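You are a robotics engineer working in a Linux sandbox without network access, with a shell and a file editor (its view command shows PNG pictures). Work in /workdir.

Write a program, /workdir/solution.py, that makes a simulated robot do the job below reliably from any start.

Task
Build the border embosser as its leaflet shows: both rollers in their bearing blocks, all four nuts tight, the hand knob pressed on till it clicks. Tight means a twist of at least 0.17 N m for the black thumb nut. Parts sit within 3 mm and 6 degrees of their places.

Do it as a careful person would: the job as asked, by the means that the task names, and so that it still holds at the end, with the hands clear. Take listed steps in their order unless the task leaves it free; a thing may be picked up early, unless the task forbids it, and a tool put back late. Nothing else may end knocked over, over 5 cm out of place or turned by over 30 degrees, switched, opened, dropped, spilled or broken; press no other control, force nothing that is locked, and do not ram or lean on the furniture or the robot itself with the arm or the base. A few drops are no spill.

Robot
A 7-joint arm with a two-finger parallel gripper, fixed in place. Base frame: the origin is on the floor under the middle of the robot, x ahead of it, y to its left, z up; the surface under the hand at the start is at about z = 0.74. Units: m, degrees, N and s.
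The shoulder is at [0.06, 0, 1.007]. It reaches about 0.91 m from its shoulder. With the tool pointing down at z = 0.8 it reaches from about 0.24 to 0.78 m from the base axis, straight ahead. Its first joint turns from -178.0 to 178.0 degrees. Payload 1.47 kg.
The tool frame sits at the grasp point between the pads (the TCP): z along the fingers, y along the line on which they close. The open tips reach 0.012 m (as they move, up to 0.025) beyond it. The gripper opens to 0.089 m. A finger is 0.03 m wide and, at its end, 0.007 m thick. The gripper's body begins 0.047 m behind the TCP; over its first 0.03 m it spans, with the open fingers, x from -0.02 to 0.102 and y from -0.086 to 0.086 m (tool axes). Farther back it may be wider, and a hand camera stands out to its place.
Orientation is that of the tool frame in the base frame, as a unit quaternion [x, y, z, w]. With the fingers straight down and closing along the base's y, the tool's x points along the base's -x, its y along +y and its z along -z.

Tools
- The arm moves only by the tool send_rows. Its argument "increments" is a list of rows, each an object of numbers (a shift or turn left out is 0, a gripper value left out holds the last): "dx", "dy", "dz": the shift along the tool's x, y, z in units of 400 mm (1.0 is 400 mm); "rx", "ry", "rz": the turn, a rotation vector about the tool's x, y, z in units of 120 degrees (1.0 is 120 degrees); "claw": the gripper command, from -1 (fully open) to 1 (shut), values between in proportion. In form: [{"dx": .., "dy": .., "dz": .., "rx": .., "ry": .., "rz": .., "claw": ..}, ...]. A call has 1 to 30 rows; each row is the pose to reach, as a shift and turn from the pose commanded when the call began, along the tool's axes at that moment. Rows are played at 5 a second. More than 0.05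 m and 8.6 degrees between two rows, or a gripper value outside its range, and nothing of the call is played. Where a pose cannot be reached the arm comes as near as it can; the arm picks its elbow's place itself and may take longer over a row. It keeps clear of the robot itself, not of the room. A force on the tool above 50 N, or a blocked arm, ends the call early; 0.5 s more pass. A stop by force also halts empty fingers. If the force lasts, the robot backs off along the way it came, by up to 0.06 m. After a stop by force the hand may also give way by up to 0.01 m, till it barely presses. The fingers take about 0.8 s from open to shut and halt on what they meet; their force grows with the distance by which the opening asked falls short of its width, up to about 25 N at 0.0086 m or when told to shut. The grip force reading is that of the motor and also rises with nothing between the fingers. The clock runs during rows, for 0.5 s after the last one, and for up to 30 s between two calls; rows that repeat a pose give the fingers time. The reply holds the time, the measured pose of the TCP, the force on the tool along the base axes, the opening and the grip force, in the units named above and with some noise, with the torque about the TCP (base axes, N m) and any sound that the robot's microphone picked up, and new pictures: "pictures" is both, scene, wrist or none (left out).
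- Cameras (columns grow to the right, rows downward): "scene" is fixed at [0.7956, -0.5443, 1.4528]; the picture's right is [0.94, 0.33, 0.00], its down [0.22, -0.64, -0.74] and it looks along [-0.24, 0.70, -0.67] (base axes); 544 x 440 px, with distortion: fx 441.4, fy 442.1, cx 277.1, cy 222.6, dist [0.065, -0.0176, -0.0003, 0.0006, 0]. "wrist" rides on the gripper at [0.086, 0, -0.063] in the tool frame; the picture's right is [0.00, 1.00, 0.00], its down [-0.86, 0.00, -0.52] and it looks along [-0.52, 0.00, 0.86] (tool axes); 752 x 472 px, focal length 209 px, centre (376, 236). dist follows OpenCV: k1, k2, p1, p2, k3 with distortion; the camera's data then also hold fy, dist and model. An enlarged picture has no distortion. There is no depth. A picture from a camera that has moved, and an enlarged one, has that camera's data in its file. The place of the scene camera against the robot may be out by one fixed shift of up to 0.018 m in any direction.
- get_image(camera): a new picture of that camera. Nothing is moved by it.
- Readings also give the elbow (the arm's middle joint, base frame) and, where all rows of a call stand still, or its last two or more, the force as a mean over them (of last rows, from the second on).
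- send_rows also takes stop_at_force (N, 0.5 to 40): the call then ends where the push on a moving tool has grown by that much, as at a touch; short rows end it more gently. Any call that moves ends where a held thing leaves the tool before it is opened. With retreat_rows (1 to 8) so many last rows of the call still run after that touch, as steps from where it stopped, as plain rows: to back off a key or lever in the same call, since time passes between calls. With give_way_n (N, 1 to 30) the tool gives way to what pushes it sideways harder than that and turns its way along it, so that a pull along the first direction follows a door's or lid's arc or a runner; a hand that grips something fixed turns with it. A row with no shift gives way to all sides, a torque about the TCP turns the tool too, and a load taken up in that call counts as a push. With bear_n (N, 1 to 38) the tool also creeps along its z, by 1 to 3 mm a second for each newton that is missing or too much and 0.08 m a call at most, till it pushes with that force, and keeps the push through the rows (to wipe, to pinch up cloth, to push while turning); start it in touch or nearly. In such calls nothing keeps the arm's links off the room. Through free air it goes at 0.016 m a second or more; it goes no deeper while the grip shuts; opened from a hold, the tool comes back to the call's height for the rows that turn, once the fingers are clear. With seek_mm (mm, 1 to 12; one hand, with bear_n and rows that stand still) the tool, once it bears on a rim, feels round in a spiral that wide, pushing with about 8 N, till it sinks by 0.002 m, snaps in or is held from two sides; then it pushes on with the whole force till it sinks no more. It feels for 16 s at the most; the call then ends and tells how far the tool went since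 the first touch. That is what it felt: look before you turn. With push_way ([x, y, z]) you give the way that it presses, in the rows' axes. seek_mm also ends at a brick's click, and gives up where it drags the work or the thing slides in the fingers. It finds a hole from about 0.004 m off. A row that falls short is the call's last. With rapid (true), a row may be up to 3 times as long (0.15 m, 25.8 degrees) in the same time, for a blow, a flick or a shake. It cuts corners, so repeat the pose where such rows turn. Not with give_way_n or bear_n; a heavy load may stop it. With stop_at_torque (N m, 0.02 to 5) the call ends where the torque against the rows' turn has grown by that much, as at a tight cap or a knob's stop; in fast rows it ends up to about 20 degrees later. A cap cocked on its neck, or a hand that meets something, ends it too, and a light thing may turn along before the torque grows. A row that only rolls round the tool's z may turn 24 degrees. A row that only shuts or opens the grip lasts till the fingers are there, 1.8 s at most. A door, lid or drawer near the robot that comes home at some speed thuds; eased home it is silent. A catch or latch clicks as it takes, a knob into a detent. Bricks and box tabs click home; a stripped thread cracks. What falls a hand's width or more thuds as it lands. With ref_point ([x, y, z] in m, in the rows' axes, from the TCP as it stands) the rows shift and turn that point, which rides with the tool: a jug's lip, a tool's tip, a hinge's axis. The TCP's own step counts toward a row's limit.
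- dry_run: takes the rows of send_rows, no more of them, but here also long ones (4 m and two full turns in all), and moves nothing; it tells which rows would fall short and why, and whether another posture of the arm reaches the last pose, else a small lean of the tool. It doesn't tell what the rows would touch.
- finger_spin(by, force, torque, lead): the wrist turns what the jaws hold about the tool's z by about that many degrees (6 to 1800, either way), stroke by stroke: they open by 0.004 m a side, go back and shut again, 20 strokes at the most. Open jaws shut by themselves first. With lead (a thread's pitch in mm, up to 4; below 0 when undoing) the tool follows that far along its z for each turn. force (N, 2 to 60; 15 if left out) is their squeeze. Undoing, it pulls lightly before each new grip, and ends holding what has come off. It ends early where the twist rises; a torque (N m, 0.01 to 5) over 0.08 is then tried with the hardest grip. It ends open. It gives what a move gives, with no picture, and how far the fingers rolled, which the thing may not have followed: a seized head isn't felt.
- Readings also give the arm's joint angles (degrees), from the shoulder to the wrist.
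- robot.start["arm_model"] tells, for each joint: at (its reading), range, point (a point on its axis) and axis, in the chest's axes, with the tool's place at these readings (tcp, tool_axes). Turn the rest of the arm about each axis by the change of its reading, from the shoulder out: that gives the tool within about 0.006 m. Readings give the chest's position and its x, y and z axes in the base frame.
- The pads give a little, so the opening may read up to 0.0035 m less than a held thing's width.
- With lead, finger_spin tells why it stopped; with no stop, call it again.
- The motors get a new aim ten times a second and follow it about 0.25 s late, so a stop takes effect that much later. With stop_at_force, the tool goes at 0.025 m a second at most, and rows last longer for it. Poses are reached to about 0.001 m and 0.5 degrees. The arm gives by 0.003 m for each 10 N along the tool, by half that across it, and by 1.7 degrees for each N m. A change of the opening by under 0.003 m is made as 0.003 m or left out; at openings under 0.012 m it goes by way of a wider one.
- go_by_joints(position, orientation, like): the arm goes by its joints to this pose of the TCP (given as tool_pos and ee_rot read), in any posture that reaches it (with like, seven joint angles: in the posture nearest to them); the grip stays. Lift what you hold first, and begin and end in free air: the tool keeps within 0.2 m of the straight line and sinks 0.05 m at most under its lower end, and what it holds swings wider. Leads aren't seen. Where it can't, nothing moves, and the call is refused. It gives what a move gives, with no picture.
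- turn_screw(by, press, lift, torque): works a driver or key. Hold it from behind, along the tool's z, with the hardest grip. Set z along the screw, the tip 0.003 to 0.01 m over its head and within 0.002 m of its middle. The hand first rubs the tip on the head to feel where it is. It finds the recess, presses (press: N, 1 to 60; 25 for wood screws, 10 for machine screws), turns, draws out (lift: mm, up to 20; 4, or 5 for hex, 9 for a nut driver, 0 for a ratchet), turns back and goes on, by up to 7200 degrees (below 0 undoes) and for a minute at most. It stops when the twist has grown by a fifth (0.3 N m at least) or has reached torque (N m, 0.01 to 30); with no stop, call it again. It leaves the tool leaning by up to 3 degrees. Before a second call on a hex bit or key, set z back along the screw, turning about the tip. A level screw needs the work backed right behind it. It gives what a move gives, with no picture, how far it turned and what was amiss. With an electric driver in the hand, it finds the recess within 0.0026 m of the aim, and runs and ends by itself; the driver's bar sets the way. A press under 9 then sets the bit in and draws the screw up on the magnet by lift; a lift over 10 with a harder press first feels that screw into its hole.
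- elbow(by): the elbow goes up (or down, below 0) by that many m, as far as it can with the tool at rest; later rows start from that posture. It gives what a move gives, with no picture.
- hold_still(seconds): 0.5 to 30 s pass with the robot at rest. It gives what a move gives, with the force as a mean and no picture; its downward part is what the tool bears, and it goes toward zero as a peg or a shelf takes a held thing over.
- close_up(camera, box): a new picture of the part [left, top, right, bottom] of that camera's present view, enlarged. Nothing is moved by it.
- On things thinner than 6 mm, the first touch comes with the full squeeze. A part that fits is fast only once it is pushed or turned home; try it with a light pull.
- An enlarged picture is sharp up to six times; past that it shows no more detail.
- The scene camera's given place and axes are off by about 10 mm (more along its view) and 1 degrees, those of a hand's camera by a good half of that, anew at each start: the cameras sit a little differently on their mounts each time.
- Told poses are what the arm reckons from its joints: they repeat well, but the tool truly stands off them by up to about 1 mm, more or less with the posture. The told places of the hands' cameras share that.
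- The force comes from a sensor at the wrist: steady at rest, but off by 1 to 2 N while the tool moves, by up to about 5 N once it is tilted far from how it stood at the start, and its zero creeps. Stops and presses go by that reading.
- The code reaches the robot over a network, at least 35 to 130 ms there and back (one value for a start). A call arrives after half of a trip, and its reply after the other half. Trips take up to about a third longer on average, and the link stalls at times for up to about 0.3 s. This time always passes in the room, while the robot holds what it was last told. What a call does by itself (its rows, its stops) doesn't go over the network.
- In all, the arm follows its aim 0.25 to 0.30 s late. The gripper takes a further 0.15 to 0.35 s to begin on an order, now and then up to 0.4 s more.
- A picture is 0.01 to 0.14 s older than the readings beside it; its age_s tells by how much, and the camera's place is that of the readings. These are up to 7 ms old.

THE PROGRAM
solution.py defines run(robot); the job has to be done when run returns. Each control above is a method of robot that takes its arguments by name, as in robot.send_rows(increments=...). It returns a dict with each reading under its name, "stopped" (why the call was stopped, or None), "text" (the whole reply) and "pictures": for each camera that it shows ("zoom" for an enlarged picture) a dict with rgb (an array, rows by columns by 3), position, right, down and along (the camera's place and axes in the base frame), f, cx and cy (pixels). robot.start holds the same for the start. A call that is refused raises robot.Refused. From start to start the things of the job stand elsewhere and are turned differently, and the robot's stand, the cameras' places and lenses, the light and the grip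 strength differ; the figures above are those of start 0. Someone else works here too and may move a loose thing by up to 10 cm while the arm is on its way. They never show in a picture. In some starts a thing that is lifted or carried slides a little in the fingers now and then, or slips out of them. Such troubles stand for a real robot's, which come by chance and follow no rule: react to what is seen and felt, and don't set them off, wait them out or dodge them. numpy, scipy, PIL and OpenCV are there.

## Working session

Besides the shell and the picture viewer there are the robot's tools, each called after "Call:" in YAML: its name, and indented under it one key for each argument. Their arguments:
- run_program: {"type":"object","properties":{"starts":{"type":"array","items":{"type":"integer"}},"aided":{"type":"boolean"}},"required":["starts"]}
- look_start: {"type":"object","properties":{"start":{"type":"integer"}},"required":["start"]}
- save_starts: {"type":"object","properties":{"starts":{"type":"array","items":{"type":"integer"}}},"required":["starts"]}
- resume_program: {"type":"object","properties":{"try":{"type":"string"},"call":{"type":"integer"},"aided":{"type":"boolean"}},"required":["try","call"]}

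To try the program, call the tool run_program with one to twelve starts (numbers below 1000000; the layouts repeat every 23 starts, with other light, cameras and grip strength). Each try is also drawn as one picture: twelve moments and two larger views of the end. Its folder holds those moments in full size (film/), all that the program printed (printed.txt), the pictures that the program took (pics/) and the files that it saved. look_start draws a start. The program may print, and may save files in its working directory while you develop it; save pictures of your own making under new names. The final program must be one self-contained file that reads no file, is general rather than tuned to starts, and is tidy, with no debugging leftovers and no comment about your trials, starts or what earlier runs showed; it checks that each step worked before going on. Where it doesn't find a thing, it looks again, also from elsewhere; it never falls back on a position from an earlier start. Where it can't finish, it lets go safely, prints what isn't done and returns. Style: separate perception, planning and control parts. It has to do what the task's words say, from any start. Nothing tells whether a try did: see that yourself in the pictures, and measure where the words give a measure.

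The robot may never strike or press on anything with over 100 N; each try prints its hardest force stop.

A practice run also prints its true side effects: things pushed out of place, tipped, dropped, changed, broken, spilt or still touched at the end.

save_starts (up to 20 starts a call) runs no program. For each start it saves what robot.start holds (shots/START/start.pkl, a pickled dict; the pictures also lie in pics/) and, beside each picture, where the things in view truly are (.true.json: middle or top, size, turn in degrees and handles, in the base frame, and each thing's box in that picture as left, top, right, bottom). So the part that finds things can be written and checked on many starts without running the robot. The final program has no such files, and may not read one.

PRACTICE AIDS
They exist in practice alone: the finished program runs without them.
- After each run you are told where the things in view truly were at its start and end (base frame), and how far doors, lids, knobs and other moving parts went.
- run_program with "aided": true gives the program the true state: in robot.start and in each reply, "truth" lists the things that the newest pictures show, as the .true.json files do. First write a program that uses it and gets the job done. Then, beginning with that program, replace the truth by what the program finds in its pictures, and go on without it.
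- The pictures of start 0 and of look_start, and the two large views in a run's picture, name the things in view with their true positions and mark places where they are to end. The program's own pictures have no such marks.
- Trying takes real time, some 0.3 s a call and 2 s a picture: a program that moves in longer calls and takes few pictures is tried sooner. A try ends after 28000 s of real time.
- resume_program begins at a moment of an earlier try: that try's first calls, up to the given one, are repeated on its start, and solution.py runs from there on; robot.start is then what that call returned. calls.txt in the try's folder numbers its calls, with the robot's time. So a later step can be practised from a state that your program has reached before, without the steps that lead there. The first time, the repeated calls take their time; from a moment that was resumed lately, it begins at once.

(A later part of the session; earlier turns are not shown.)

```bash
cd /workdir; cat src/70_arm.py src/72_pilot.py src/74_scout.py
```

```text
# ======================================================================================
# Control, part 1: the arm and its camera
# ======================================================================================
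class Arm:
    """Moves the tool through poses in the base frame and keeps the latest readings."""
    ROW_KEYS, ROW_TURN, MOST_ROWS = ('dx', 'dy', 'dz', 'rx', 'ry', 'rz'), 8.0, 30
    DEAD_BAND = np.r_[[0.5 * MM] * 3, [np.radians(0.3)] * 3]

    def __init__(self, robot):
        self.robot, self.heard = robot, ''
        self.read(robot.start)

    def read(self, reply, aim=None):
        """Takes in a reply. Rows count from the commanded pose, so that is kept, and drawn towards the readings."""
        self.reply, self.stopped = reply, reply.get('stopped')
        self.pose = pose(Rotation.from_quat(reply['ee_rot']).as_matrix(), reply['tool_pos'])
        self.force = np.array(reply.get('mean force', reply['ft_force']))
        self.opening, self.joints = reply['grip_width'], np.array(reply['joint angles'])
        self.heard += str(reply.get('heard', ''))
        if aim is None or self.stopped:
            self.aim = self.pose
        else:
            miss = untwist(inv(aim) @ self.pose)
            self.aim = aim @ twist(np.sign(miss) * np.maximum(0.3 * np.abs(miss), np.abs(miss) - self.DEAD_BAND))

    def play(self, path, opening=None, **options):
        """Plays the poses as rows, in as many calls as it takes. False if a call was stopped."""
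        claw = {} if opening is None else {'claw': float(np.clip(1 - 2 * opening / FULL_OPENING, -1, 1))}
        origin, units = self.aim, np.r_[[0.4] * 3, [np.radians(120)] * 3]
        for first in range(0, len(path), self.MOST_ROWS):
            chunk = path[first:first + self.MOST_ROWS]
            rows = [dict(zip(self.ROW_KEYS, (untwist(inv(origin) @ T) / units).tolist()), **claw) for T in chunk]
            origin = chunk[-1]
            self.read(self.robot.send_rows(increments=rows, **options), origin)
            if self.stopped:
                return False
        return True

    def glide(self, target, step=0.015, opening=None, **options):
        return self.play(straight(self.aim, target, step, self.ROW_TURN) + [target], opening, **options)

    def settle(self, target, within=0.45 * MM):
        """Goes to a target close by as exactly as the arm can."""
        for _ in range(3):
            self.glide(target)
            distance, angle = gap(self.pose, target)
            if distance < within and angle < 0.4:
                return

    def probe(self, target, force, step=3 * MM):
        """Goes gently towards the target. False if it met something on the way."""
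        return self.glide(target, step, stop_at_force=force)

    def set_fingers(self, opening):
        self.play([self.aim] * 3, opening)

    def raise_elbow(self):
        self.read(self.robot.elbow(by=0.3), self.aim)

    def spin(self, degrees, torque, lead):
        self.read(self.robot.finger_spin(by=degrees, force=15, torque=torque, lead=lead))

    def go_by_joints(self, target, joints):
        quaternion = Rotation.from_matrix(target[:3, :3]).as_quat()
        self.read(self.robot.go_by_joints(position=target[:3, 3].tolist(), orientation=quaternion.tolist(),
                                          like=joints.tolist()))


class Eyes:
    """The wrist camera, with what is known of how it sits on the hand."""

    def __init__(self, arm):
        self.arm = arm
        self.lens = View(arm.robot.start['pictures']['wrist'])
        self.mounting = Mounting(inv(arm.pose) @ self.lens.told)
        self.white = white_point(self.lens)

    def _view(self, reply):
        hand = Shape(finger_solids(self.arm.opening) + PALM_SOLIDS[:1], spacing=50)
        view = View(next(iter(reply['pictures'].values())), self.arm.pose, [(hand, self.arm.pose)])
        view.white = self.white
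        return self.mounting.correct(view)

    def wide(self):
        return self._view(self.arm.robot.get_image(camera='wrist'))

    def close(self, points, margin=8):
        """An enlarged picture that holds the points."""
        self.lens.camera = self.mounting.camera_at(self.arm.pose)
        pixels, size = self.lens.project(points), self.lens.size
        middle, half = (pixels.min(0) + pixels.max(0)) / 2, np.ptp(pixels, axis=0) / 2 + margin
        half = size / 2 * np.clip((2 * half / size).max(), 1 / 6, 1)
        middle = np.clip(middle, half, size - half)
        box = np.round(np.r_[middle - half, middle + half]).astype(int)
        return self._view(self.arm.robot.close_up(camera='wrist', box=box.tolist()))
# ======================================================================================
# Control, part 2: moving about the bench
# ======================================================================================
class Setback(Exception):
    """Something went wrong that another try may put right. near is where to look for a part that went astray."""

    def __init__(self, message, near=None):
        super().__init__(message)
        self.near = near


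class GiveUp(Exception):
    """The job cannot be finished."""


@dataclass
class Held:
    """A part in the fingers, with its pose in the tool frame."""
    grasp: Grasp
    pose: np.ndarray

    @property
    def kind(self):
        return self.grasp.kind


class Pilot:
    """Takes the hand, with what it holds, from place to place without touching anything."""
    CLEAR_HEIGHT = TABLE_ABOUT + 0.3

    def __init__(self, robot):
        self.arm = Arm(robot)
        self.eyes, self.kinematics = Eyes(self.arm), Kinematics(robot.start)
        self.bench, self.held = None, None

    @property
    def load(self):
        """The held part as it is placed now."""
        return Part(self.held.kind, self.arm.pose @ self.held.pose)

    def check_grip(self):
        if self.held and self.arm.stopped:
            self.arm.set_fingers(0)
        if self.held and self.arm.opening < self.held.grasp.width - 4.5 * MM:
            lost, self.held = self.load, None
            raise Setback(f'the {lost.kind.name} slipped out of the fingers', lost.middle)

    def travel(self, target, opening=None):
        for attempt in range(4):
            body = hand_body(max(self.arm.opening, opening or 0))
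            if self.held:
                corners = carry(self.held.pose, self.held.kind.shape.corners)
                body = np.concatenate([body, [[corners.min(0), corners.max(0)]]])
            if abs(self.arm.joints[2]) > 35:
                self.arm.raise_elbow()
            if abs(self.arm.joints[2]) > 75 or attempt == 2:
                self.unwind()
            route = plan_route(self.kinematics, self.bench.obstacles(), body, self.arm.aim, target)
            unhindered = self.arm.play(route, opening)
            self.check_grip()
            if unhindered and np.all(np.less(gap(self.arm.pose, target), (4 * MM, 2))):
                return
        raise Setback('the arm did not get to where it was sent')

    def rise(self):
        self.arm.glide(shift(0, 0, max(0.0, self.CLEAR_HEIGHT - self.arm.pose[2, 3])) @ self.arm.pose, 0.025)

    def unwind(self):
        """Brings an arm that has wound itself up back into its plain posture, high over the near side of the table."""
        self.rise()
        bearing = self.kinematics.bearing(self.arm.pose)
        plain = tool_pose(carry(turn(Z, bearing), (0.5, 0, self.CLEAR_HEIGHT)), bearing + 180)
        self.arm.play(self.kinematics.crossing(self.arm.aim, plain, 0.04, 7.5))
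        self.check_grip()
        self.arm.go_by_joints(plain, self.kinematics.solve(plain))
        self.check_grip()

    def go_to_see(self, eye, facing=None):
        """Brings the camera to about that place, looking down. False if it cannot get near."""
        target = plan_vantage(self.kinematics, self.bench.obstacles(), self.eyes.mounting.told, eye, facing)
        if target is not None:
            self.travel(target, FULL_OPENING)
        return target is not None
# ======================================================================================
# Control, part 3: going to look
# ======================================================================================
class Scout:
    KINDS = list(dict.fromkeys(step.kind for step in STEPS))
    DEPTH_ERRORS = np.arange(-30, 31, 15) * MM  # by so much things may seem nearer till the camera is calibrated

    def __init__(self, pilot):
        self.pilot, self.arm, self.eyes, self.kinematics = pilot, pilot.arm, pilot.eyes, pilot.kinematics

    @property
    def bench(self):
        return self.pilot.bench

    def survey(self):
        """Finds the base, the leaflet and all loose parts, and learns how the camera sits on the hand."""
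        bench = self.pilot.bench = Bench(self.find_base())
        leaflet_views = self.look_at_leaflet()
        bench.leaflet = find_leaflet(leaflet_views, bench.table_level)
        tiles = [view for x in (-0.36, -0.12, 0.12, 0.36) for view in self.look_along_mat(x)]
        self.calibrate(tiles)
        for view in leaflet_views + tiles:
            self.eyes.mounting.correct(view)
        bench.leaflet = find_leaflet(leaflet_views, bench.table_level)
        bench.take_stock([part for kind in self.KINDS for part in self.spot(tiles, kind, range(kind.usual_rests))])
        bench.mat = find_mat(tiles, bench.base[:3, 3], bench.mat_level, bench.bodies())
        if bench.mat is not None:
            bench.fixed = find_rests(tiles, bench.mat, bench.mat_level + REST_HEIGHT * MM, bench.bodies())
        for kind in self.KINDS:
            self.search(kind, bench.base[:3, 3])

    def find_base(self):
        level, start = TABLE_ABOUT + MAT_THICKNESS * MM, self.arm.pose
        high = shift(0, 0, max(0.0, level + 0.36 - start[2, 3])) @ start
        for swivel in (0, 30, 60, -30, -60):
            self.arm.glide(turn(Z, swivel) @ high, 0.04)
            view = self.eyes.wide()
            guesses = [T for rise in self.DEPTH_ERRORS[::2]
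                       for _, T in propose(view, BASE, [0], level + rise, within_reach, 2, 4 * MM)]
            if guesses:
                base = best_fit([view], BASE, guesses, (), 8 * MM, (15 * MM, (2, 2, 5)))
                if base.belief > LIKELY:
                    return shift(*base.pose[:2, 3], level + PLATE_THICKNESS * MM) @ turn(Z, heading(base.pose[:3, 0]))
        raise GiveUp('the base of the embosser is nowhere to be seen')

    def look_at_leaflet(self):
        """Two wide pictures, side by side, of what stands behind the base."""
        around = shift(self.bench.base[:3, 3]) @ turn(Z, self.kinematics.bearing(self.bench.base))
        first, second = (viewpoint(self.eyes.mounting.told, carry(around, (-0.06, s * 0.06, 0.46)),
                                   heading(-around[:3, 0]), 45) for s in SIDES)
        self.arm.go_by_joints(first, self.kinematics.solve(first))
        views = [self.eyes.wide()]
        self.pilot.travel(second)
        return views + [self.eyes.wide()]

    def look_along_mat(self, x):
        base = self.bench.base
        if not self.pilot.go_to_see(carry(base, (x, -0.15, 0.36)), heading(-base[:3, 1])):
            return []
        return [self.eyes.close(carry(base, [(x, -0.29, 0), (x, 0.25, 0)]), 0)]

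    def calibrate(self, tiles):
        """Looks at the base from four sides and feels how high it is."""
        bench, mounting = self.bench, self.eyes.mounting
        views = [view for view in tiles if view.inside(view.project(carry(bench.base, BASE.shape.corners))).all()]
        for roll, slant in ((105, 12), (35, 31), (-35, 12), (-105, 31)):
            facing = self.kinematics.bearing(bench.base) + 180 + roll
            eye = carry(bench.base, (0, -0.01, 0.04)) + carry(turn(Z, facing) @ turn(Y, 4 - slant), 0.25 * Z)
            self.pilot.travel(viewpoint(mounting.told, eye, facing, 31 - slant))
            views.append(self.eyes.close(carry(bench.base, BASE.shape.corners), 14))
        fits = [max((self.base_in(view, 0.06, 8, rise) for rise in self.DEPTH_ERRORS), key=lambda fit: fit.support)
                for view in views]
        self.fit_mounting(views, fits, bench.base[2, 3], np.inf)
        fits = [self.base_in(mounting.correct(view), 0.01, 0) for view in views]
        self.fit_mounting(views, fits, self.feel_post() - POST_TOP * MM, 4 * MM)

    def fit_mounting(self, views, fits, height, within):
        """Fits the camera's mounting to those views that show the base well and within that far of where it stands."""
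        sightings = [(view, fit) for view, fit in zip(views, fits)
                     if fit.support > LIKELY and gap(fit.pose, self.bench.base)[0] < within]
        if len(sightings) < 4:
            raise Setback('too few looks at the base agree')
        self.bench.base = self.eyes.mounting.calibrate(*zip(*sightings), height)

    def base_in(self, view, within, swivel, rise=0.0, others=()):
        """The base's fit in the view, about that much higher than it was, so far aside and turned by up to swivel."""
        built = self.bench.built
        T = scan(view, built, shift(rise * Z) @ self.bench.base, within, swivel)
        for reach in (5 * MM, 1.5 * MM):
            fit = fit_shape([view], built, T, reach, others, (15 * MM, (1.5, 1.5, 5)))
            T = fit.pose
        return fit

    def feel_post(self):
        """The height of a post's top, from a light touch with the shut fingers."""
        top = carry(self.bench.base, np.array([-POST_X, -POST_Y, POST_TOP]) * MM)
        touch = tool_pose(top, self.kinematics.bearing(shift(top)) + 180) @ shift(0, 3.5 * MM, -fingertip_reach(0))
        self.pilot.travel(shift_mm(0, 0, 20) @ touch, 0)
        if self.arm.probe(shift_mm(0, 0, -20) @ touch, 2, 2 * MM):
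            raise Setback('the fingers missed the post')
        self.arm.glide(shift_mm(0, 0, 2) @ self.arm.pose)
        self.arm.probe(shift_mm(0, 0, -8) @ self.arm.pose, 1.5, 0.7 * MM)
        return self.arm.pose[2, 3] - fingertip_reach(0)

    def spot(self, views, kind, rests, on_base=False):
        """The parts of the kind that may show in the views, on the mat and table or else on the base's plate."""
        bench = self.bench

        def allowed(places):
            return within_reach(places) & bench.before_leaflet(places) & (bench.over_base(places) == on_base)

        level = bench.base[2, 3] if on_base else bench.mat_level - MM
        return find_parts(views, kind, bench.wanted(kind), rests, level, allowed, [p.body for p in bench.assembly])

    def search(self, kind, near):
        """Looks for missing parts of the kind, however they lie: first around near, then farther and farther off."""
        bench = self.bench
        first = np.r_[near[:2], bench.mat_level]
        places = carry(bench.base, lattice((-0.48, -0.2, 0), (0.48, 0.16, 0), 0.24))
        places[:, 2] = bench.mat_level
        for place in [first, *sorted(places, key=lambda place: np.linalg.norm(place - first))]:
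            if not bench.lacks(kind):
                return
            views = [self.eyes.close(place + lattice((-0.15, -0.15, 0), (0.15, 0.15, 0), 1), 0) for s in SIDES
                     if self.pilot.go_to_see(place + carry(turn(Z, heading(place)), (-0.03, s * 0.08, 0.27)))]
            rests = range(len(kind.rests))
            bench.take_stock(self.spot(views, kind, rests) + self.spot(views, kind, rests, on_base=True))

    def look_again(self, part):
        """The part as a close picture from here shows it, or None if it is not there any more."""
        view = self.eyes.close(carry(part.pose, part.kind.shape.corners), 22)
        others = self.bench.bodies(without=part)
        seen = best_fit([view], part.kind, [part.pose], others, slack=(3 * MM, 6))
        if seen.belief < CERTAIN:
            seen = max(seen, examine([view], part.kind, part.pose, view.eye, others), key=lambda p: p.belief)
        seen = likeliest_turn([view], seen, others)
        seen.pose = part.kind.nearest(part.kind.levelled(seen.pose), part.pose)
        return seen if seen.belief > LIKELY else None

    def look_at_base(self, close_view, in_front):
        """Brings the base's pose up to date, with a wide look if it has been moved. Returns its picture."""
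        bench = self.bench
        view = self.eyes.close(carry(bench.base, BASE.shape.corners))
        level = shift(bench.base[:3, 3]) @ turn(Z, heading(bench.base[:3, 0]))
        fit = fit_shape([view, close_view], bench.built, level, 3 * MM, in_front, ((4 * MM, 4 * MM, MM), (0.3, 0.3, 3)))
        if fit.support < LIKELY + 0.05:
            view = self.eyes.close(carry(bench.base, lattice((-0.2, -0.2, 0), (0.2, 0.16, 0), 1)))
            fit = max(fit, self.base_in(view, 0.12, 40, others=in_front), key=lambda fit: fit.support)
        if fit.support < LIKELY - 0.05:
            raise Setback('the base is not where it was')
        bench.base = fit.pose
        return view

    def look_into_hand(self):
        """Brings the poses of the held part and of the base up to date, from the same pictures."""
        load, tool = self.pilot.load, self.arm.pose
        view = self.eyes.close(carry(load.pose, load.kind.shape.corners), 20)
        seen = best_fit([view], load.kind, [load.pose], (), 3 * MM, (2.5 * MM, 3))
        if seen.belief < CERTAIN:
            slides = [shift(tool[:3, :3] @ (x * MM, 0, z * MM)) @ turn(tool[:3, 1], angle, load.middle) @ load.pose
                      for x, z, angle in itertools.product((-5, 0, 5), (0, 5), (-10, 0, 10))]
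            seen = max(seen, best_fit([view], load.kind, slides, (), 4 * MM, (5 * MM, 8)), key=lambda p: p.belief)
        if seen.belief > DOUBTFUL + 0.1:
            self.pilot.held.pose = inv(tool) @ load.kind.nearest(seen.pose, load.pose)
        self.look_at_base(view, [self.pilot.load.body])

    def go_over_seat(self, step):
        """Takes the camera to where it has the step's seat in plain view."""
        place = self.bench.seat_place(step)
        aside = self.bench.base[:3, :3] @ (0.06 * np.sign(step.seat[0, 3]), -0.05, 0)
        if not self.pilot.go_to_see(np.r_[place[:2], self.bench.base[2, 3] + 0.27] + aside):
            raise Setback('the camera cannot get over the base')

    def look_at_seat(self, step):
        """The step's part as it sits on its seat or on the way there, or None if it does not show there."""
        corners = carry(step.seat, step.kind.shape.corners)
        view = self.eyes.close(carry(self.bench.base, np.vstack([corners, corners - 15 * MM * step.way])), 20)
        views = [view, self.look_at_base(view, [(step.kind.shape, self.bench.base @ step.seat)])]
        base, others = self.bench.base, self.bench.bodies()
        slack = (np.where(step.way != 0, 3 * MM, 0.8 * MM), 2)
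        seen = best_fit(views, step.kind, [base @ step.seat], others, 2.5 * MM, slack)
        if seen.belief < CERTAIN:
            starts = [base @ shift(-back * step.way) @ step.seat for back in np.arange(4 * MM, step.entry + MM, 4 * MM)]
            seen = max(seen, best_fit(views, step.kind, starts, others, 2.5 * MM, slack), key=lambda p: p.belief)
        return seen if seen.belief > LIKELY - 0.1 else None
```

```bash
cd /workdir; cat src/76_fitter.py src/90_job.py; cat dev/trace.py dev/drop.py dev/build.py
```

```text
# ======================================================================================
# Control, part 4: picking, placing, screwing and pressing
# ======================================================================================
class Fitter:
    TOUCH, PUSH = 4.0, 8.0
    NUT_TORQUE = 0.24

    def __init__(self, pilot, scout):
        self.pilot, self.scout, self.arm, self.kinematics = pilot, scout, pilot.arm, pilot.kinematics
        self.failed_picks = []  # the tool poses tried since a part was last taken

    @property
    def bench(self):
        return self.pilot.bench

    @property
    def clicked(self):
        """Whether the part that was taken last has clicked."""
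        return 'snap' in self.arm.heard

    def plan(self, part, goal):
        return plan_transfer(self.kinematics, self.bench.obstacles(part), part, goal, self.failed_picks)

    def take(self, part, goal, transfer):
        """Picks the part up for the goal. Returns the transfer that was used in the end."""
        self.failed_picks.append(transfer.pick)
        transfer = self.hover_over(part, goal, transfer)
        grasp, stand_off = transfer.grasp, transfer.pick @ shift(-STAND_OFF * Z)
        self.arm.glide(stand_off, opening=transfer.opening)
        if not self.arm.probe(transfer.pick, self.TOUCH, 6 * MM):
            self.arm.glide(self.arm.pose @ shift(-MM * Z))
            if gap(self.arm.pose, transfer.pick)[0] > 4 * MM:
                self.note_hindrance()
                self.arm.glide(stand_off)
                raise Setback(f'the fingers met something beside the {part.kind.name}')
        self.arm.set_fingers(0)
        if not -4 * MM < self.arm.opening - grasp.width < 2.5 * MM:
            self.bench.strike_off(part)
            self.arm.set_fingers(transfer.opening)
            self.arm.glide(stand_off)
            raise Setback(f'the fingers did not close on the {part.kind.name}', part.middle)
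        self.bench.loose.remove(part)
        self.bench.hindrances.clear()
        self.pilot.held, self.arm.heard, self.failed_picks = Held(grasp, inv(grasp.tool)), '', []
        lift = 15 * MM * Z if part.way_out is None else self.bench.base[:3, :3] @ part.way_out
        self.arm.probe(shift(lift) @ self.arm.pose, 15, 5 * MM)
        self.pilot.check_grip()
        return transfer

    def note_hindrance(self):
        """Marks the places just beyond the fingertips as taken."""
        corner = np.array([15 * MM, self.arm.opening / 2 + 3.5 * MM, 0])
        tips = lattice(-corner, corner, 1) + (fingertip_reach(self.arm.opening) + 2 * MM) * Z
        self.bench.hindrances.append(carry(self.arm.pose, tips))

    def hover_over(self, part, goal, transfer):
        """Brings the open hand close to the part, till a look from there agrees with the plan."""
        for _ in range(3):
            self.pilot.travel(transfer.pick @ shift(-STAND_OFF * Z), transfer.opening)
            seen = self.scout.look_again(part)
            if seen is None:
                self.bench.strike_off(part)
                raise Setback(f'the {part.kind.name} is not where it was', part.middle)
            distance, angle = part.kind.apart(seen.pose, part.pose)
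            transfer.start, part.pose = seen.pose @ inv(part.pose) @ transfer.start, seen.pose
            transfer.opening = room_to_pick(self.bench.obstacles(part), transfer.grasp, transfer.pick)[0]
            if distance < 5 * MM and angle < 10 and transfer.opening and self.kinematics.reaches(transfer.pick):
                return transfer
            transfer = self.plan(part, goal)
            if transfer is None:
                break
        raise Setback(f'no good hold on the {part.kind.name}')

    def nudge(self, part):
        """Pushes a hemmed-in part into the open, if there is a way."""
        least_inside = min(self.bench.within_mat(part.middle), 0.03)
        push = plan_nudge(self.kinematics, self.bench.obstacles(part), part,
                          lambda place: self.bench.within_mat(place) >= least_inside)
        if push:
            start, end = push
            self.pilot.travel(shift(STAND_OFF * Z) @ start, 0)
            if self.arm.probe(start, self.TOUCH):
                self.arm.probe(end, self.PUSH)
                self.arm.glide(shift(3 * MM * unit((start - end)[:3, 3])) @ self.arm.pose)
            self.arm.glide(shift(STAND_OFF * Z) @ self.arm.pose)

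    def insert(self, step, seat):
        """Brings the held part onto its guides and along them, as far as the hand can follow."""
        def tool_at(short):
            return self.bench.base @ shift(-short * step.way) @ seat @ inv(self.pilot.held.pose)

        def short():
            self.pilot.check_grip()
            return step.short_of_seat(inv(self.bench.base) @ self.pilot.load.pose)

        def lookout():
            return self.bench.base @ shift(step.lead_in) @ seat @ inv(self.pilot.held.pose)

        def slide(to):
            """Sets off slowly, and so again after each touch, till the part is there or gets no farther."""
            before = np.inf
            while to + 2.5 * MM < short() < before - MM:
                before = short()
                if self.arm.probe(tool_at(max(to, min(before, step.entry) - 4 * MM)), self.TOUCH, 1.5 * MM):
                    self.arm.probe(tool_at(to - 0.7 * MM), self.TOUCH + 1, 8 * MM)

        for _ in range(4):
            if not self.kinematics.reaches(lookout()):
                raise Setback(f'the {step.kind.name} has shifted too far in the fingers')
            self.pilot.travel(lookout())
            self.scout.look_into_hand()
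            if gap(self.arm.pose, lookout())[0] > 8 * MM:
                continue
            goal = Goal([], self.bench.base[:3, :3] @ step.way, step.fall + 3 * MM)
            end = goal.fall_from(self.bench.obstacles(), self.pilot.held.grasp, tool_at(0))[0]
            if end == np.inf or not self.kinematics.reaches(tool_at(end)):
                raise Setback(f'the {step.kind.name} sits badly in the fingers')
            end = max(end, (THREAD_TRAVEL + 1.5) * MM) if step.kind is NUT else end
            self.arm.glide(lookout())
            self.arm.probe(tool_at(step.entry + 3 * MM), self.TOUCH, 8 * MM)
            if short() < step.entry + 5 * MM:
                self.arm.settle(tool_at(step.entry + 3 * MM))
                slide(end)
                if short() > end + 2.5 * MM:
                    self.feel_for_hole(goal.way)
                if short() < end + 2.5 * MM:
                    return
            self.arm.probe(shift(-goal.way * max(step.entry + 4 * MM - short(), 0)) @ self.arm.pose, 15, 5 * MM)
            self.pilot.check_grip()
        raise Setback(f'the {step.kind.name} would not go in')

    def feel_for_hole(self, way):
        self.arm.play([self.arm.aim] * 5, bear_n=self.PUSH, seek_mm=3, push_way=(self.arm.aim[:3, :3].T @ way).tolist())

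    def press_till_click(self, step):
        """Presses the knob home. That slides its roller against the far block, so both are then drawn back."""
        way = self.bench.base[:3, :3] @ step.way
        for force in (self.TOUCH, self.TOUCH, self.PUSH, self.PUSH, 1.5 * self.PUSH, 2 * self.PUSH):
            if not self.clicked:
                self.arm.probe(shift(1.5 * MM * way) @ self.arm.aim, force, MM)
                self.pilot.check_grip()
        if not self.clicked:
            self.arm.probe(shift(-way * (step.entry + 10 * MM)) @ self.arm.pose, self.PUSH, 4 * MM)
            raise Setback(f'the {step.kind.name} did not click')
        self.arm.settle(shift(-way * END_PLAY / 2 * MM) @ self.arm.pose, 0.7 * MM)

    def let_go(self, way):
        """Opens the fingers a little and draws them back against the way in which they came."""
        self.arm.set_fingers(self.pilot.held.grasp.opening(RELEASE_GAP))
        self.pilot.held = None
        self.arm.glide(shift(-way * 20 * MM) @ self.arm.pose)

    def rise_over_posts(self):
        lowest = self.arm.pose[2, 3] + extents(hand_body(self.arm.opening), self.arm.pose[2, :3])[0]
        height = self.bench.base[2, 3] + (POST_TOP + 35) * MM
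        self.arm.glide(shift(0, 0, max(0.0, height - lowest)) @ self.arm.pose, 0.02)

    def tighten(self, step, short):
        """Screws down the nut that sits that far short of its seat, till the twist is reached.

        The fingertips sweep over the bridge's beam, so they stay just above it and follow the nut only in part.
        """
        def tool_at(height):
            level = (BRIDGE_LEVEL + BRIDGE_HEIGHT + 1.4) * MM + height
            tips = carry(self.bench.base, np.r_[step.seat[:2, 3], level])
            facing = self.kinematics.bearing(shift(tips)) + 180
            return tool_pose(tips, facing, -self.bench.base[:3, 2]) @ shift(-fingertip_reach(width) * Z)

        width, follow = NUT.holds[0].width, 0.3
        self.pilot.travel(tool_at(25 * MM), width + 10 * MM)
        for _ in range(int(THREAD_TRAVEL / THREAD_PITCH) + 5):
            self.arm.glide(tool_at(follow * short), 8 * MM, width + 10 * MM)
            advance = np.clip(short, 0.1 * MM, THREAD_PITCH * MM)
            self.arm.spin(360, self.NUT_TORQUE, follow * advance / MM)
            if 'rose to the torque' in str(self.arm.stopped):
                return
            if self.arm.stopped:
                self.arm.set_fingers(width + 10 * MM)
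                break
            short = max(0.0, short - advance)
        raise Setback('the thumb nut did not get tight', self.bench.seat_place(step))

    def lay_down(self, end):
        """Sets the held part down at that pose, or as near as the hand gets. Returns it as a loose part."""
        tool = end @ inv(self.pilot.held.pose)
        fall = Goal([], -Z, 0.1).fall_from(self.bench.obstacles(), self.pilot.held.grasp, tool)[0]
        self.pilot.travel(shift(0, 0, min(fall, 0.1) + 12 * MM) @ tool)
        self.arm.probe(shift(0, 0, min(fall, 0.1) - MM) @ tool, self.TOUCH)
        self.pilot.check_grip()
        self.bench.loose.append(Part(self.pilot.held.kind, end, LIKELY))
        self.let_go(-Z)
        return self.bench.loose[-1]

    def lower_and_let_go(self):
        """The last resort: sets the held part down on whatever is beneath it."""
        drop = self.pilot.held.kind.bottom(self.pilot.load.pose) - self.bench.table_level
        self.arm.probe(shift(0, 0, -drop) @ self.arm.pose, self.TOUCH, 5 * MM)
        self.let_go(-Z)
# ======================================================================================
# The job
# ======================================================================================
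class Job:
    TRIES = 10

    def __init__(self, robot):
        self.troubles = (Setback, robot.Refused, ValueError)
        self.pilot = Pilot(robot)
        self.scout = Scout(self.pilot)
        self.fitter = Fitter(self.pilot, self.scout)
        self.astray = None      # where to look for the part that the last setback was about
        self.offered = None     # the last step whose part has been brought to its seat

    @property
    def bench(self):
        return self.pilot.bench

    def work(self):
        try:
            self.persist(self.scout.survey)
            for step in STEPS:
                if step not in self.bench.done:
                    self.persist(self.carry_out, step)
                if step is NUT_STEPS[-1]:
                    for nut in NUT_STEPS:
                        self.persist(self.fitter.tighten, nut, 0.0)
            print('The embosser is built: four nuts are tight and the knob has clicked.')
        except Exception as reason:
            left = [step.kind.name for step in STEPS if not self.bench or step not in self.bench.done]
            print(f'Not finished, because {reason}. Still to be mounted: {", ".join(left)}.')
        self.withdraw()

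    def persist(self, action, *arguments):
        self.astray = None
        for _ in range(self.TRIES):
            try:
                return action(*arguments)
            except self.troubles as trouble:
                print(f'Setback: {trouble}.')
                self.astray, last = getattr(trouble, 'near', None), str(trouble)
        raise GiveUp(last)

    def withdraw(self):
        """Leaves the hand empty and well above the work."""
        if self.pilot.held:
            try:
                self.persist(self.put_aside)
            except GiveUp:
                self.fitter.lower_and_let_go()
        self.pilot.rise()

    def carry_out(self, step):
        """One step of the leaflet, taken up wherever an earlier attempt at it has left off."""
        self.put_aside()
        short = None
        if self.offered is step:
            self.scout.go_over_seat(step)
            short = self.check_seat(step)
        if short is None:
            self.mount(step)
            short = self.check_seat(step)
        if short is None:
            raise Setback(f'the {step.kind.name} is not on its seat', self.bench.seat_place(step))
        if step.kind is NUT:
            self.fitter.tighten(step, short)
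            short = self.check_seat(step)
            if short is None or short > SEAT_TOLERANCE:
                raise Setback('the thumb nut has not come down to the bridge', self.bench.seat_place(step))
        self.bench.done.append(step)

    def check_seat(self, step):
        """How far short of its seat the step's part sits, or None if it has to be mounted anew."""
        self.fitter.rise_over_posts()
        seen = self.scout.look_at_seat(step)
        if seen is None:
            return None
        short = step.short_of_seat(inv(self.bench.base) @ seen.pose)
        if step.kind is KNOB:
            home = self.fitter.clicked and short < step.entry / 2
        else:
            home = short < SEAT_TOLERANCE + (THREAD_TRAVEL * MM if step.kind is NUT else 0)
        self.bench.loose = [part for part in self.bench.loose if not part.overlaps(seen)]
        if home:
            return max(short, 0.0)
        self.bench.loose.append(Part(step.kind, seen.pose, CERTAIN, -(step.entry - short + 4 * MM) * step.way))
        return None

    def mount(self, step):
        bench, fitter = self.bench, self.fitter
        self.scout.search(step.kind, bench.base[:3, 3] if self.astray is None else self.astray)
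        parts = bench.loose_of(step.kind)
        if not parts:
            raise Setback(f'no {step.kind.name} is to be seen')
        parts = [part for part in parts if bench.in_the_way(part)] or parts
        base = bench.base
        goal = Goal([base @ step.seat @ E for E in step.kind.equivalents(15)], base[:3, :3] @ step.way, step.fall,
                    base[:3, :3] @ step.lead_in)
        plans = self.plans(parts, goal) or self.plans([self.shift_over(parts[0], goal)], goal)
        if not plans:
            raise Setback(f'no single grasp takes the {step.kind.name} to its seat')
        transfer, part = min(plans, key=lambda plan: plan[0].cost)
        transfer = fitter.take(part, goal, transfer)
        self.offered = step
        fitter.insert(step, inv(base) @ transfer.end)
        if step.kind is KNOB:
            fitter.press_till_click(step)
        fitter.let_go(goal.way)

    def plans(self, parts, goal):
        return [(transfer, part) for part in parts if (transfer := self.fitter.plan(part, goal))]

    def shift_over(self, part, goal):
        """Lays a part that no single grasp takes to the goal in a handier way, and returns it."""
        kinematics, obstacles = self.pilot.kinematics, self.bench.obstacles(part)
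        if can_be_lifted(kinematics, obstacles, part):
            for stopover in stopovers(kinematics, obstacles, part.kind, self.bench.resting_places(part), goal):
                if transfer := self.fitter.plan(part, stopover):
                    return self.fitter.lay_down(self.fitter.take(part, stopover, transfer).end)
        self.fitter.nudge(part)
        self.bench.loose.remove(part)
        self.bench.hindrances.clear()
        raise Setback(f'the {part.kind.name} could not be taken as it lay', part.middle)

    def put_aside(self):
        """Lays down what the hand may hold, turning it as little as can be."""
        if not self.pilot.held:
            return
        load, grip = self.pilot.load, self.pilot.held.pose
        options = [T @ E for poses in self.bench.resting_places(load) for T in poses for E in load.kind.equivalents(30)]
        if not options:
            raise GiveUp('there is no free spot on the mat')
        self.fitter.lay_down(min(options, key=lambda T: self.pilot.kinematics.strain(T @ inv(grip))))


def run(robot):
    Job(robot).work()
import traceback as _tb, os as _os
_real_run=run
def _show(T): e=untwist(T); return '%s %s'%((e[:3]*1000).round(1),np.degrees(e[3:]).round(1))
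def _install(r,out):
    def say(*a): out('%4d %6.0f'%(r.n,next(e[2]['time_s'] for e in r.log[::-1] if 'time_s' in e[2])),*a)
    def wrap_(cls,name,before=None,after=None):
        f=getattr(cls,name)
        def g(self,*a,**k):
            c=before(self,*a,**k) if before else None
            try: o=f(self,*a,**k)
            except Exception as e:
                if not getattr(e,'_said',0): say('!!',name,type(e).__name__,e); e._said=1
                raise
            if after: after(self,o,c,*a,**k)
            return o
        setattr(cls,name,g)
    def rd(s,o,c,reply,aim=None):
        if s.stopped or reply.get('heard'): say('      stop:',str(s.stopped)[:110],'| heard',reply.get('heard'),'F',s.force,'w',s.opening)
    wrap_(Arm,'read',after=rd)
    wrap_(Arm,'spin',after=lambda s,o,c,*a:say('   spin',a,s.reply.get('fingers rolled'),s.reply.get('strokes'),s.joints,s.reply['moment']))
    wrap_(Pilot,'unwind',lambda s:say('   go_round (unwind)',s.arm.joints))
    wrap_(Pilot,'travel',lambda s,*a:r.n,lambda s,o,c,t,*a:sum(e[0]=='send_rows' for e in r.log[c+1:])>2 and say('   go_round: long travel',r.n-c,s.arm.joints))
    wrap_(Scout,'feel_post',after=lambda s,o,c:say('post top',o,s.arm.force,'mount',_show(s.eyes.mounting.error)))
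    wrap_(Scout,'survey',after=lambda s,o,c:say('survey',_show(s.eyes.mounting.error),s.bench.base[:3,3],[(p.kind.name[:5],round(float(p.belief),2)) for p in s.bench.loose[-3:]],len(s.bench.loose)))
    wrap_(Bench,'take_stock',after=lambda s,o,c,f:len(f)<15 and say('   stock',[(p.kind.name[:5],round(float(p.belief),2),(carry(inv(s.base),p.middle)*1000).round().tolist(),round(angle_between(p.pose[:3,2],Z))) for p in f[:5]]))
    wrap_(Scout,'look_again',after=lambda s,o,c,p:say('   look_again',o and ('%.2f'%o.belief,_show(inv(p.pose)@o.pose))))
    wrap_(Scout,'look_at_base',lambda s,*a:s.bench.base,lambda s,o,c,*a:say('      base',_show(inv(c)@s.bench.base),'%.2f'%_last['fit'].support,'z %.1f'%(s.bench.base[2,3]*1000)))
    wrap_(Scout,'look_into_hand',lambda s:s.pilot.held.pose,lambda s,o,c:say('   in hand',_show(s.pilot.held.pose@shift(s.pilot.held.kind.shape.centre)@inv(c@shift(s.pilot.held.kind.shape.centre))),((s.pilot.held.kind.middle(s.pilot.held.pose)-s.pilot.held.kind.middle(c))*1000).round(1),'%.2f'%_last['part'].belief))
    wrap_(Scout,'look_at_seat',after=lambda s,o,c,st:say('   seat',o and ('%.2f'%o.belief,_show(inv(s.bench.base@st.seat)@o.pose))))
    def tk(s,part,goal,t):
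        a,b=t.start@t.grasp.tool,t.end@t.grasp.tool
        say('   take',(carry(inv(s.bench.base),part.middle)*1000).round(),'cost %.0f lean %.0f/%.0f roll %.0f/%.0f'%(t.cost,angle_between(a[:3,2],-Z),angle_between(b[:3,2],-Z),s.kinematics.roll(a),s.kinematics.roll(b)),(t.grasp.tool[:3,3]*1000).round())
    wrap_(Fitter,'take',tk,lambda s,o,c,*a:say('   held w %.1f'%(s.arm.opening*1000),s.arm.force))
    wrap_(Fitter,'insert',after=lambda s,o,c,st,seat:say('   inserted',_show(inv(s.bench.base@seat)@s.pilot.load.pose),s.arm.force,s.arm.joints))
    wrap_(Fitter,'feel_for_hole',lambda s,w:say('   SEEK from',(carry(inv(s.bench.base),s.pilot.load.pose[:3,3])*1000).round(1)),lambda s,o,c,w:say('   SEEK to',(carry(inv(s.bench.base),s.pilot.load.pose[:3,3])*1000).round(1),s.arm.reply['text'][-260:].replace('\n',' ')))
    wrap_(Fitter,'nudge',lambda s,p:say('   !! nudge',p.kind.name))
    wrap_(Fitter,'press_till_click',lambda s,st:say('   knob before',(carry(inv(s.bench.base),s.pilot.load.pose[:3,3])*1000).round(1),s.clicked),lambda s,o,c,st:say('   knob after',(carry(inv(s.bench.base),s.pilot.load.pose[:3,3])*1000).round(1),s.arm.force))
    wrap_(Fitter,'lay_down',lambda s,e:say('   lay_down',(carry(inv(s.bench.base),e[:3,3])*1000).round()))
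    def step(s,st):
        import resource; say('STEP',STEPS.index(st),st.kind.name,'rss %d'%(resource.getrusage(0).ru_maxrss//1024))
        b=s.bench; m=s.pilot.eyes.mounting
        if not s.pilot.held: _states[r.n]=dict(base=b.base,mat=b.mat,fixed=b.fixed,leaflet=b.leaflet,loose=[(p.kind.name,p.pose,p.belief,p.way_out) for p in b.loose],done=[STEPS.index(d) for d in b.done],mount=(m.told,m.error,m.offset),white=s.pilot.eyes.white,astray=s.astray,offered=s.offered and STEPS.index(s.offered),start=r.log[0][2] if not _states else None,pose=s.pilot.arm.pose)
    wrap_(Job,'carry_out',step)
    global fit_shape,best_fit,likeliest_turn
    def lt(v,p,o,f=likeliest_turn):
        q=f(v,p,o)
        if q is not p and p.belief>.5: say('   stock: turned',p.kind.name,'%.2f -> %.2f'%(p.belief,q.belief),len(v))
        return q
    likeliest_turn=lt
    def rem(f,key):
        def g(*a,**k): _last[key]=o=f(*a,**k); return o
        return g
    fit_shape,best_fit=rem(fit_shape,'fit'),rem(best_fit,'part')
_last={}; _states={}
def run(robot):
    r=Recorder(robot); f=open('trace.txt','w')
    _install(r,lambda *a:print(*a,file=f,flush=True))
    try: _real_run(r)
    except Exception: _tb.print_exc(file=f); print(_tb.format_exc()[-600:])
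    finally: r.save(); _pk.dump(_states,open('states.pkl','wb')); f.close()
import random as _rnd
_DROP_P=0.3; _DROP_SEED=1; _DROP_STEPS=range(2,19)
_dropped=set(); _cur={}
def _hook():
    ins,trav=Fitter.insert,Pilot.travel
    def insert(s,step,seat):
        i=STEPS.index(step)
        if 'rng' not in _cur: _cur['rng']=_rnd.Random(int(abs(s.bench.base[0,3]*1e5))+_DROP_SEED)
        _cur['drop']=i not in _dropped and i in _DROP_STEPS and _cur['rng'].random()<_DROP_P; _dropped.add(i); _cur['i']=i
        return ins(s,step,seat)
    def travel(s,target,opening=None):
        if s.held and _cur.pop('drop',False):
            rng=_cur['rng']; way=unit((s.arm.pose-target)[:3,3]*[1,1,0]); d=rng.uniform(0.0,0.075)
            T=shift(way*d+Z*rng.uniform(0,0.012))@target@turn(Z,rng.uniform(-1,1)*d*300)
            trav(s,T if s.kinematics.reaches(T) else target)
            print('DROP step',_cur['i'],'call',s.arm.robot.n,(carry(inv(s.bench.base),s.load.middle)*1000).round())
            s.arm.play([s.arm.aim]*3,s.arm.opening+0.008); s.arm.glide(shift(0,0,.03)@s.arm.aim); s.arm.set_fingers(0)
            s.check_grip()
        return trav(s,target,opening)
    Fitter.insert,Pilot.travel=insert,travel
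    Job.TRIES=4
_hook()
"""build.py [script]: solution.py = src/*.py (+ recorder and a development script)"""
import sys, glob
parts=[open(f).read().rstrip('\n')+'\n' for f in sorted(glob.glob('/workdir/src/*.py'))]
if len(sys.argv)>1: parts+=[open('/workdir/dev/rec.py').read()]+[open(f).read() for f in sys.argv[1:]]
open('/workdir/solution.py','w').write('\n\n'.join(parts))
compile(open('/workdir/solution.py').read(),'solution.py','exec')
```

```bash
cd /workdir; cat dev/t6.py dev/t7.py dev/handview.py dev/ed.py dev/st.py dev/logs.py; cat src/50_kinematics.py
```

```text
"""Monte Carlo: displace / drop the next part, see whether a plan exists"""
from st import *
import time,sys,collections
rng=np.random.default_rng(int(sys.argv[1])); N=int(sys.argv[2])
runs=['014_start3','014_start4','014_start6']+['015_start%d'%s for s in (0,1,2,7,8,9)]
class Stop(Exception): pass
starts={}
for r in runs:
    st=pickle.load(open(f'/workdir/runs/{r}/states.pkl','rb')); starts[r]=next(v['start'] for v in st.values() if v['start'])
tally=collections.Counter()
for n in range(N):
    r=runs[rng.integers(len(runs))]; calls=state(r); b,m,w=state(r,calls[rng.integers(len(calls))])
    K=Kinematics(starts[r]); step=STEPS[len(b.done)]; kind=step.kind
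    if not b.loose_of(kind): continue
    part=b.loose_of(kind)[rng.integers(len(b.loose_of(kind)))]; obs=b.obstacles(part)
    for _ in range(200):
        d=rng.uniform(0.0,0.1); a=rng.uniform(0,360); place=part.middle+d*carry(turn(Z,a),X)
        ri=0 if rng.random()<0.5 else rng.integers(len(kind.rests))
        if kind is BRIDGE: ri=0
        place[2]=b.mat_level if b.within_mat(place)>-0.005 else b.table_level
        T=kind.resting(kind.rests[ri],rng.uniform(0,360),place); q=Part(kind,T)
        room=kind.shape.distance(carry(inv(T),obs.points)).min()
        if room>0 and not b.over_base(q.points).any() and b.before_leaflet(q.points).all() and carry(inv(b.base),place)[1]>-0.27: break
    part.pose=T
    job=Job.__new__(Job); job.pilot=type('P',(),dict(bench=b,kinematics=K,arm=None))(); job.fitter=Fitter(job.pilot,None)
    def take(p,g,t): p.pose=t.end; raise Stop('shift')
    def nudge(p):
        li=min(b.within_mat(p.middle),0.03); o=plan_nudge(K,b.obstacles(p),p,lambda x:b.within_mat(x)>=li)
        raise Stop('nudge %.0f'%(gap(*o)[0]*1000) if o else 'NONE')
    job.fitter.take,job.fitter.nudge=take,nudge
    B=b.base; goal=Goal([B@step.seat@E for E in kind.equivalents(15)],B[:3,:3]@step.way,step.fall,B[:3,:3]@step.lead_in)
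    t0=time.time(); res='direct'
    where=(carry(inv(B),part.middle)[:2]*1000).round()
    for k in range(4):
        if job.plans([part],goal): break
        try: job.shift_over(part,goal)
        except Stop as e: res=str(e) if k==0 else res+'+'+str(e)
        if not res.endswith('shift'): break
    tally[res.split()[0]]+=1
    if res not in('direct','shift') or time.time()-t0>60: print(r,len(b.done),kind.name,'rest',ri,where,'r %.2f room %.0f'%(np.hypot(*place[:2]),room*1000),res,'%.0fs'%(time.time()-t0),flush=True)
print(tally)
"""calibration replayed from logs, with the told camera put off"""
from logs import *
import sys,time
rng=np.random.default_rng(1)
class Done(Exception): pass
for s in map(int,sys.argv[1:]):
    run=f'017_start{s}'; st=pickle.load(open(f'/workdir/runs/{run}/states.pkl','rb')); S=st[min(st)]; log=load(run); true=S['mount'][1]
    shots=[i for i in range(1,32) if log[i][2].get('pictures')][:11]
    for want in (-32,32,22):
        err=twist(np.r_[rng.normal(0,3*MM,2),want*MM,np.radians(rng.normal(0,0.5,3))])
        def V(i):
            v=view(log,i); v.camera=v.told=v.told@true@inv(err); return v
        views=[V(i) for i in shots]; seq=iter([views[0]]+views[7:])
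        arm=type('A',(),dict(pose=tool_at(log,0),glide=lambda *a:None))()
        eyes=type('E',(),dict(wide=lambda s:next(seq),close=lambda s,*a:next(seq)))(); eyes.mounting=Mounting(inv(views[0].tool)@views[0].told)
        pilot=type('P',(),dict(arm=arm,eyes=eyes,kinematics=Kinematics(log[0][2]),travel=lambda *a:None))()
        sc=Scout(pilot); sc.feel_post=lambda:S['base'][2,3]+POST_TOP*MM
        t0=time.time(); pilot.bench=Bench(sc.find_base()); first=pilot.bench.base; t1=time.time()
        L=find_leaflet(views[1:3],0.74)
        try: sc.calibrate(views[3:7])
        except Setback as e: print('SETBACK',e)
        print(s,want,'first',(gap(first,S['base'])[0]*1000).round(),'mount',show(inv(err)@eyes.mounting.error),'base %.2f'%(gap(pilot.bench.base,S['base'])[0]*1000),L is not None,'%.0f %.0fs'%(t1-t0,time.time()-t1),flush=True)
import sys; sys.path.insert(0,'/workdir/dev')
from logs import *
from mont import mont
log=load('024_start0'); ims=[]
off=np.array([float(a) for a in sys.argv[1:4]])*MM
for i,e in enumerate(log):
    if e[0]!='close_up': continue
    v=View(pic(log,i)); T=tool_at(log,i); w=reading(log,i)['grip_width']
    if not ims: T0=T
    v.camera=shift(T0[:3,:3]@off)@v.camera
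    side=abs(T[:3,1]@unit(v.eye-T[:3,3]))>0.7
    s=4; u,z=np.meshgrid(np.arange(-100,100,1/s),np.arange(-130,35,1/s))
    P=np.stack([u,0*u,z] if side else [0*u,u,z],-1)*MM
    px=v.project(carry(T,P)).astype(np.float32)
    im=cv2.remap((255*(v.rgb/255.)**0.5).astype(np.uint8)[:,:,::-1].copy(),px[...,0],px[...,1],cv2.INTER_LINEAR)
    for b in finger_solids(w)+PALM_SOLIDS+CAMERA_SOLIDS:
        k=0 if side else 1
        cv2.rectangle(im,(int((b.low[k]/MM+100)*s),int((b.low[2]/MM+130)*s)),(int((b.high[k]/MM+100)*s),int((b.high[2]/MM+130)*s)),(0,255,0),1)
    for t in range(-100,100,10): cv2.line(im,((t+100)*s,0),((t+100)*s,12 if t%50 else 30),(0,0,255),2)
    cv2.putText(im,'%.0f'%(w*1000),(5,640),0,1.3,(0,0,255),2); ims.append(im)
mont([ims[k] for k in (0,2,3,4,5,6)],3,'/workdir/view/a.png',0.8)
def sub(f,a,b,n=1):
    f='/workdir/src/'+f if not f.startswith('/') else f
    s=open(f).read(); assert s.count(a)>=1,(f,a); open(f,'w').write(s.replace(a,b,n))
def between(f,a,b,new):
    """replace from the start of a up to the start of b (None: end of file)"""
    f='/workdir/src/'+f if not f.startswith('/') else f
    s=open(f).read(); i=s.index(a); j=len(s) if b is None else s.index(b,i+1); open(f,'w').write(s[:i]+new+s[j:])
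from logs import *
KINDS={k.name:k for k in Scout.KINDS}
def state(run,call=None):
    st=pickle.load(open(f'/workdir/runs/{run}/states.pkl','rb'))
    if call is None: return sorted(st)
    s=st[max(k for k in st if k<=call)]
    b=Bench(s['base']); b.mat,b.fixed=s['mat'],s['fixed']
    if s.get('board'): lo,hi,T=s['board']; b.leaflet=T@shift((lo[0]+hi[0])/2+0.004,lo[1],0)
    else: b.leaflet=s.get('leaflet')
    b.loose=[Part(KINDS[e[0]],*e[1:]) for e in s['loose']]; b.done=[STEPS[i] for i in s['done']]
    return b,Mounting(*s['mount']),s['white']
import pickle, cv2, numpy as np
from core import *
def load(run):
    return pickle.load(open(f'/workdir/runs/{run}/log.pkl','rb'))
def pic(log,i,cam=None):
    ps=log[i][2]['pictures']; p=ps[cam] if cam else next(iter(ps.values()))
    return {**p,'rgb':cv2.imdecode(p['rgb'],1)}
def reading(log,i):
    while 'tool_pos' not in log[i][2]: i-=1
    return log[i][2]
def tool_at(log,i):
    r=reading(log,i); return pose(Rotation.from_quat(r['ee_rot']).as_matrix(),r['tool_pos'])
def view(log,i,white=None):
    r=reading(log,i); T=tool_at(log,i)
    v=View(pic(log,i,'wrist' if i==0 else None),T,[(Shape(finger_solids(r['grip_width'])+PALM_SOLIDS[:1],spacing=50),T)])
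    v.white=white if white is not None else white_point(View(pic(log,0,'wrist')))
    return v
def tagged(log,tag): return [view(log,i) for i,e in enumerate(log) if e[2].get('tag')==tag]
def show(T): e=untwist(T); return '%s mm %s deg'%((e[:3]*1000).round(2),np.degrees(e[3:]).round(2))
# ======================================================================================
# Planning, part 1: what the arm can reach
# ======================================================================================
TOOL_DOWN = pose(np.diag([-1.0, 1.0, -1.0]))


def within_reach(places):
    """Which places on the table are not plainly too far off."""
    return np.hypot(*places[:, :2].T) < 1.0


def tool_pose(position, facing, approach=-Z):
    """The tool pointing along approach, with its camera looking towards the heading facing."""
    return shift(position) @ swing(-Z, approach) @ turn(Z, facing) @ TOOL_DOWN


def facing_of(T):
    """The heading that tool_pose takes for this pose (or for each of a stack of poses)."""
    x, z = T[..., :3, 0], T[..., :3, 2]
    return heading(-x - z * x[..., 2:] / (1.000001 - z[..., 2:]))


def straight(start, end, most_shift, most_turn):
    """Evenly spaced poses after start, up to end."""
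    distance, angle = gap(start, end)
    count = int(max(1, np.ceil(distance / most_shift), np.ceil(angle / most_turn)))
    return [start @ twist(untwist(inv(start) @ end) * k / count) for k in range(1, count + 1)]


def viewpoint(mount, eye, facing, lean):
    """The tool pose that has the camera at eye. lean tips the fingers towards the camera's side."""
    T = turn(Z, facing) @ turn(Y, lean) @ TOOL_DOWN
    return shift(eye - (T @ mount)[:3, 3]) @ T


class Kinematics:
    ROLL_LIMIT, LEAN_LIMIT = 140.0, 72.0

    def __init__(self, start):
        model, chest = start['arm_model'], np.array(start['chest position'])
        self.home, self.limits = np.array(model['at']), np.array(model['range'])
        self.points, self.axes = np.array(model['point']) + chest, unit(np.array(model['axis']))
        self.tool = pose(Rotation.from_matrix(np.array(model['tool_axes']).T).as_matrix(), model['tcp'] + chest)
        self.shoulder, elbow, wrist = self.points[[1, 3, 5]]
        self.span = np.linalg.norm(elbow - self.shoulder) + np.linalg.norm(wrist - elbow)
        in_tool = carry(inv(self.tool), wrist)
        self.wrist_back, self.wrist_aside = -in_tool[2], np.hypot(*in_tool[:2])

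    def bearing(self, T):
        return heading(T[..., :3, 3] - self.shoulder)

    def roll(self, T):
        """About the angle of the last joint for this pose, with the elbow up."""
        return wrap(self.bearing(T) - facing_of(T) - 180)

    def spare_reach(self, T):
        """How much farther the arm could stretch at this pose."""
        x, y, z = np.einsum('...ji,...j->i...', T[..., :3, :3], self.shoulder - T[..., :3, 3])
        return self.span - np.hypot(np.hypot(x, y) - self.wrist_aside, z + self.wrist_back)

    def strain(self, T):
        """How awkward the pose (or each of a stack of poses) is for the arm; inf where it is out of reach."""
        lean = np.degrees(np.arccos(np.clip(-T[..., 2, 2], -1, 1)))
        roll, spare = np.abs(self.roll(T)), self.spare_reach(T)
        strain = 0.5 * lean + 0.04 * roll + 0.3 * np.maximum(roll - 105, 0) + 0.4 * np.maximum(45 - spare / MM, 0)
        return np.where((lean < self.LEAN_LIMIT) & (roll < self.ROLL_LIMIT) & (spare > 8 * MM), strain, np.inf)

    def forward(self, joints):
        """The tool's pose, and the Jacobian of its shift and turn in the base frame."""
        turns = Rotation.from_rotvec(self.axes * (joints - self.home)[:, None], degrees=True).as_matrix()
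        T, points, axes = np.eye(4), [], []
        for R, point, axis in zip(turns, self.points, self.axes):
            points.append(carry(T, point))
            axes.append(T[:3, :3] @ axis)
            T = T @ pose(R, point - R @ point)
        T = T @ self.tool
        return T, np.c_[np.cross(axes, T[:3, 3] - np.array(points)), axes].T

    def solve(self, T):
        """Joint angles for the pose with the elbow up, or None."""
        joints = np.array([self.bearing(T), 20, 0, 100, 0, 70, self.roll(T)])
        ease = np.array([1, 1, 0.3, 1, 1, 1, 1])
        for _ in range(40):
            now, jacobian = self.forward(joints)
            miss = np.r_[T[:3, 3] - now[:3, 3], Rotation.from_matrix(T[:3, :3] @ now[:3, :3].T).as_rotvec()]
            if np.abs(miss).max() < 2e-4:
                return joints
            damped = (jacobian * ease) @ jacobian.T + 1e-5 * np.eye(6)
            step = np.degrees(ease * (jacobian.T @ np.linalg.solve(damped, miss)))
            joints = joints + step * min(1, 20 / np.abs(step).max())
        return None

    def reaches(self, T):
        joints = self.solve(T) if np.isfinite(self.strain(T)) else None
        return (joints is not None and (joints > self.limits[:, 0] + 10).all()
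                and (joints < self.limits[:, 1] - 10).all() and joints[5] > 8)

    def crossing(self, start, end, most_shift, most_turn):
        """Poses from start to end, eased at both, that roll the wrist through its middle and not past its stops."""
        def between(k):
            position = start[:3, 3] * (1 - k) + end[:3, 3] * k
            roll = self.roll(start) * (1 - k) + self.roll(end) * k
            approach = start[:3, 2] * (1 - k) + end[:3, 2] * k
            return tool_pose(position, self.bearing(shift(position)) - roll - 180, approach)

        for count in itertools.count(1):
            k = np.arange(count + 1) / count
            path = [between(s) for s in 0.5 * k + 0.5 * k * k * (3 - 2 * k)]
            steps = np.array([gap(a, b) for a, b in zip(path, path[1:])])
            if steps[:, 0].max() < most_shift and steps[:, 1].max() < most_turn:
                return path[1:]
```

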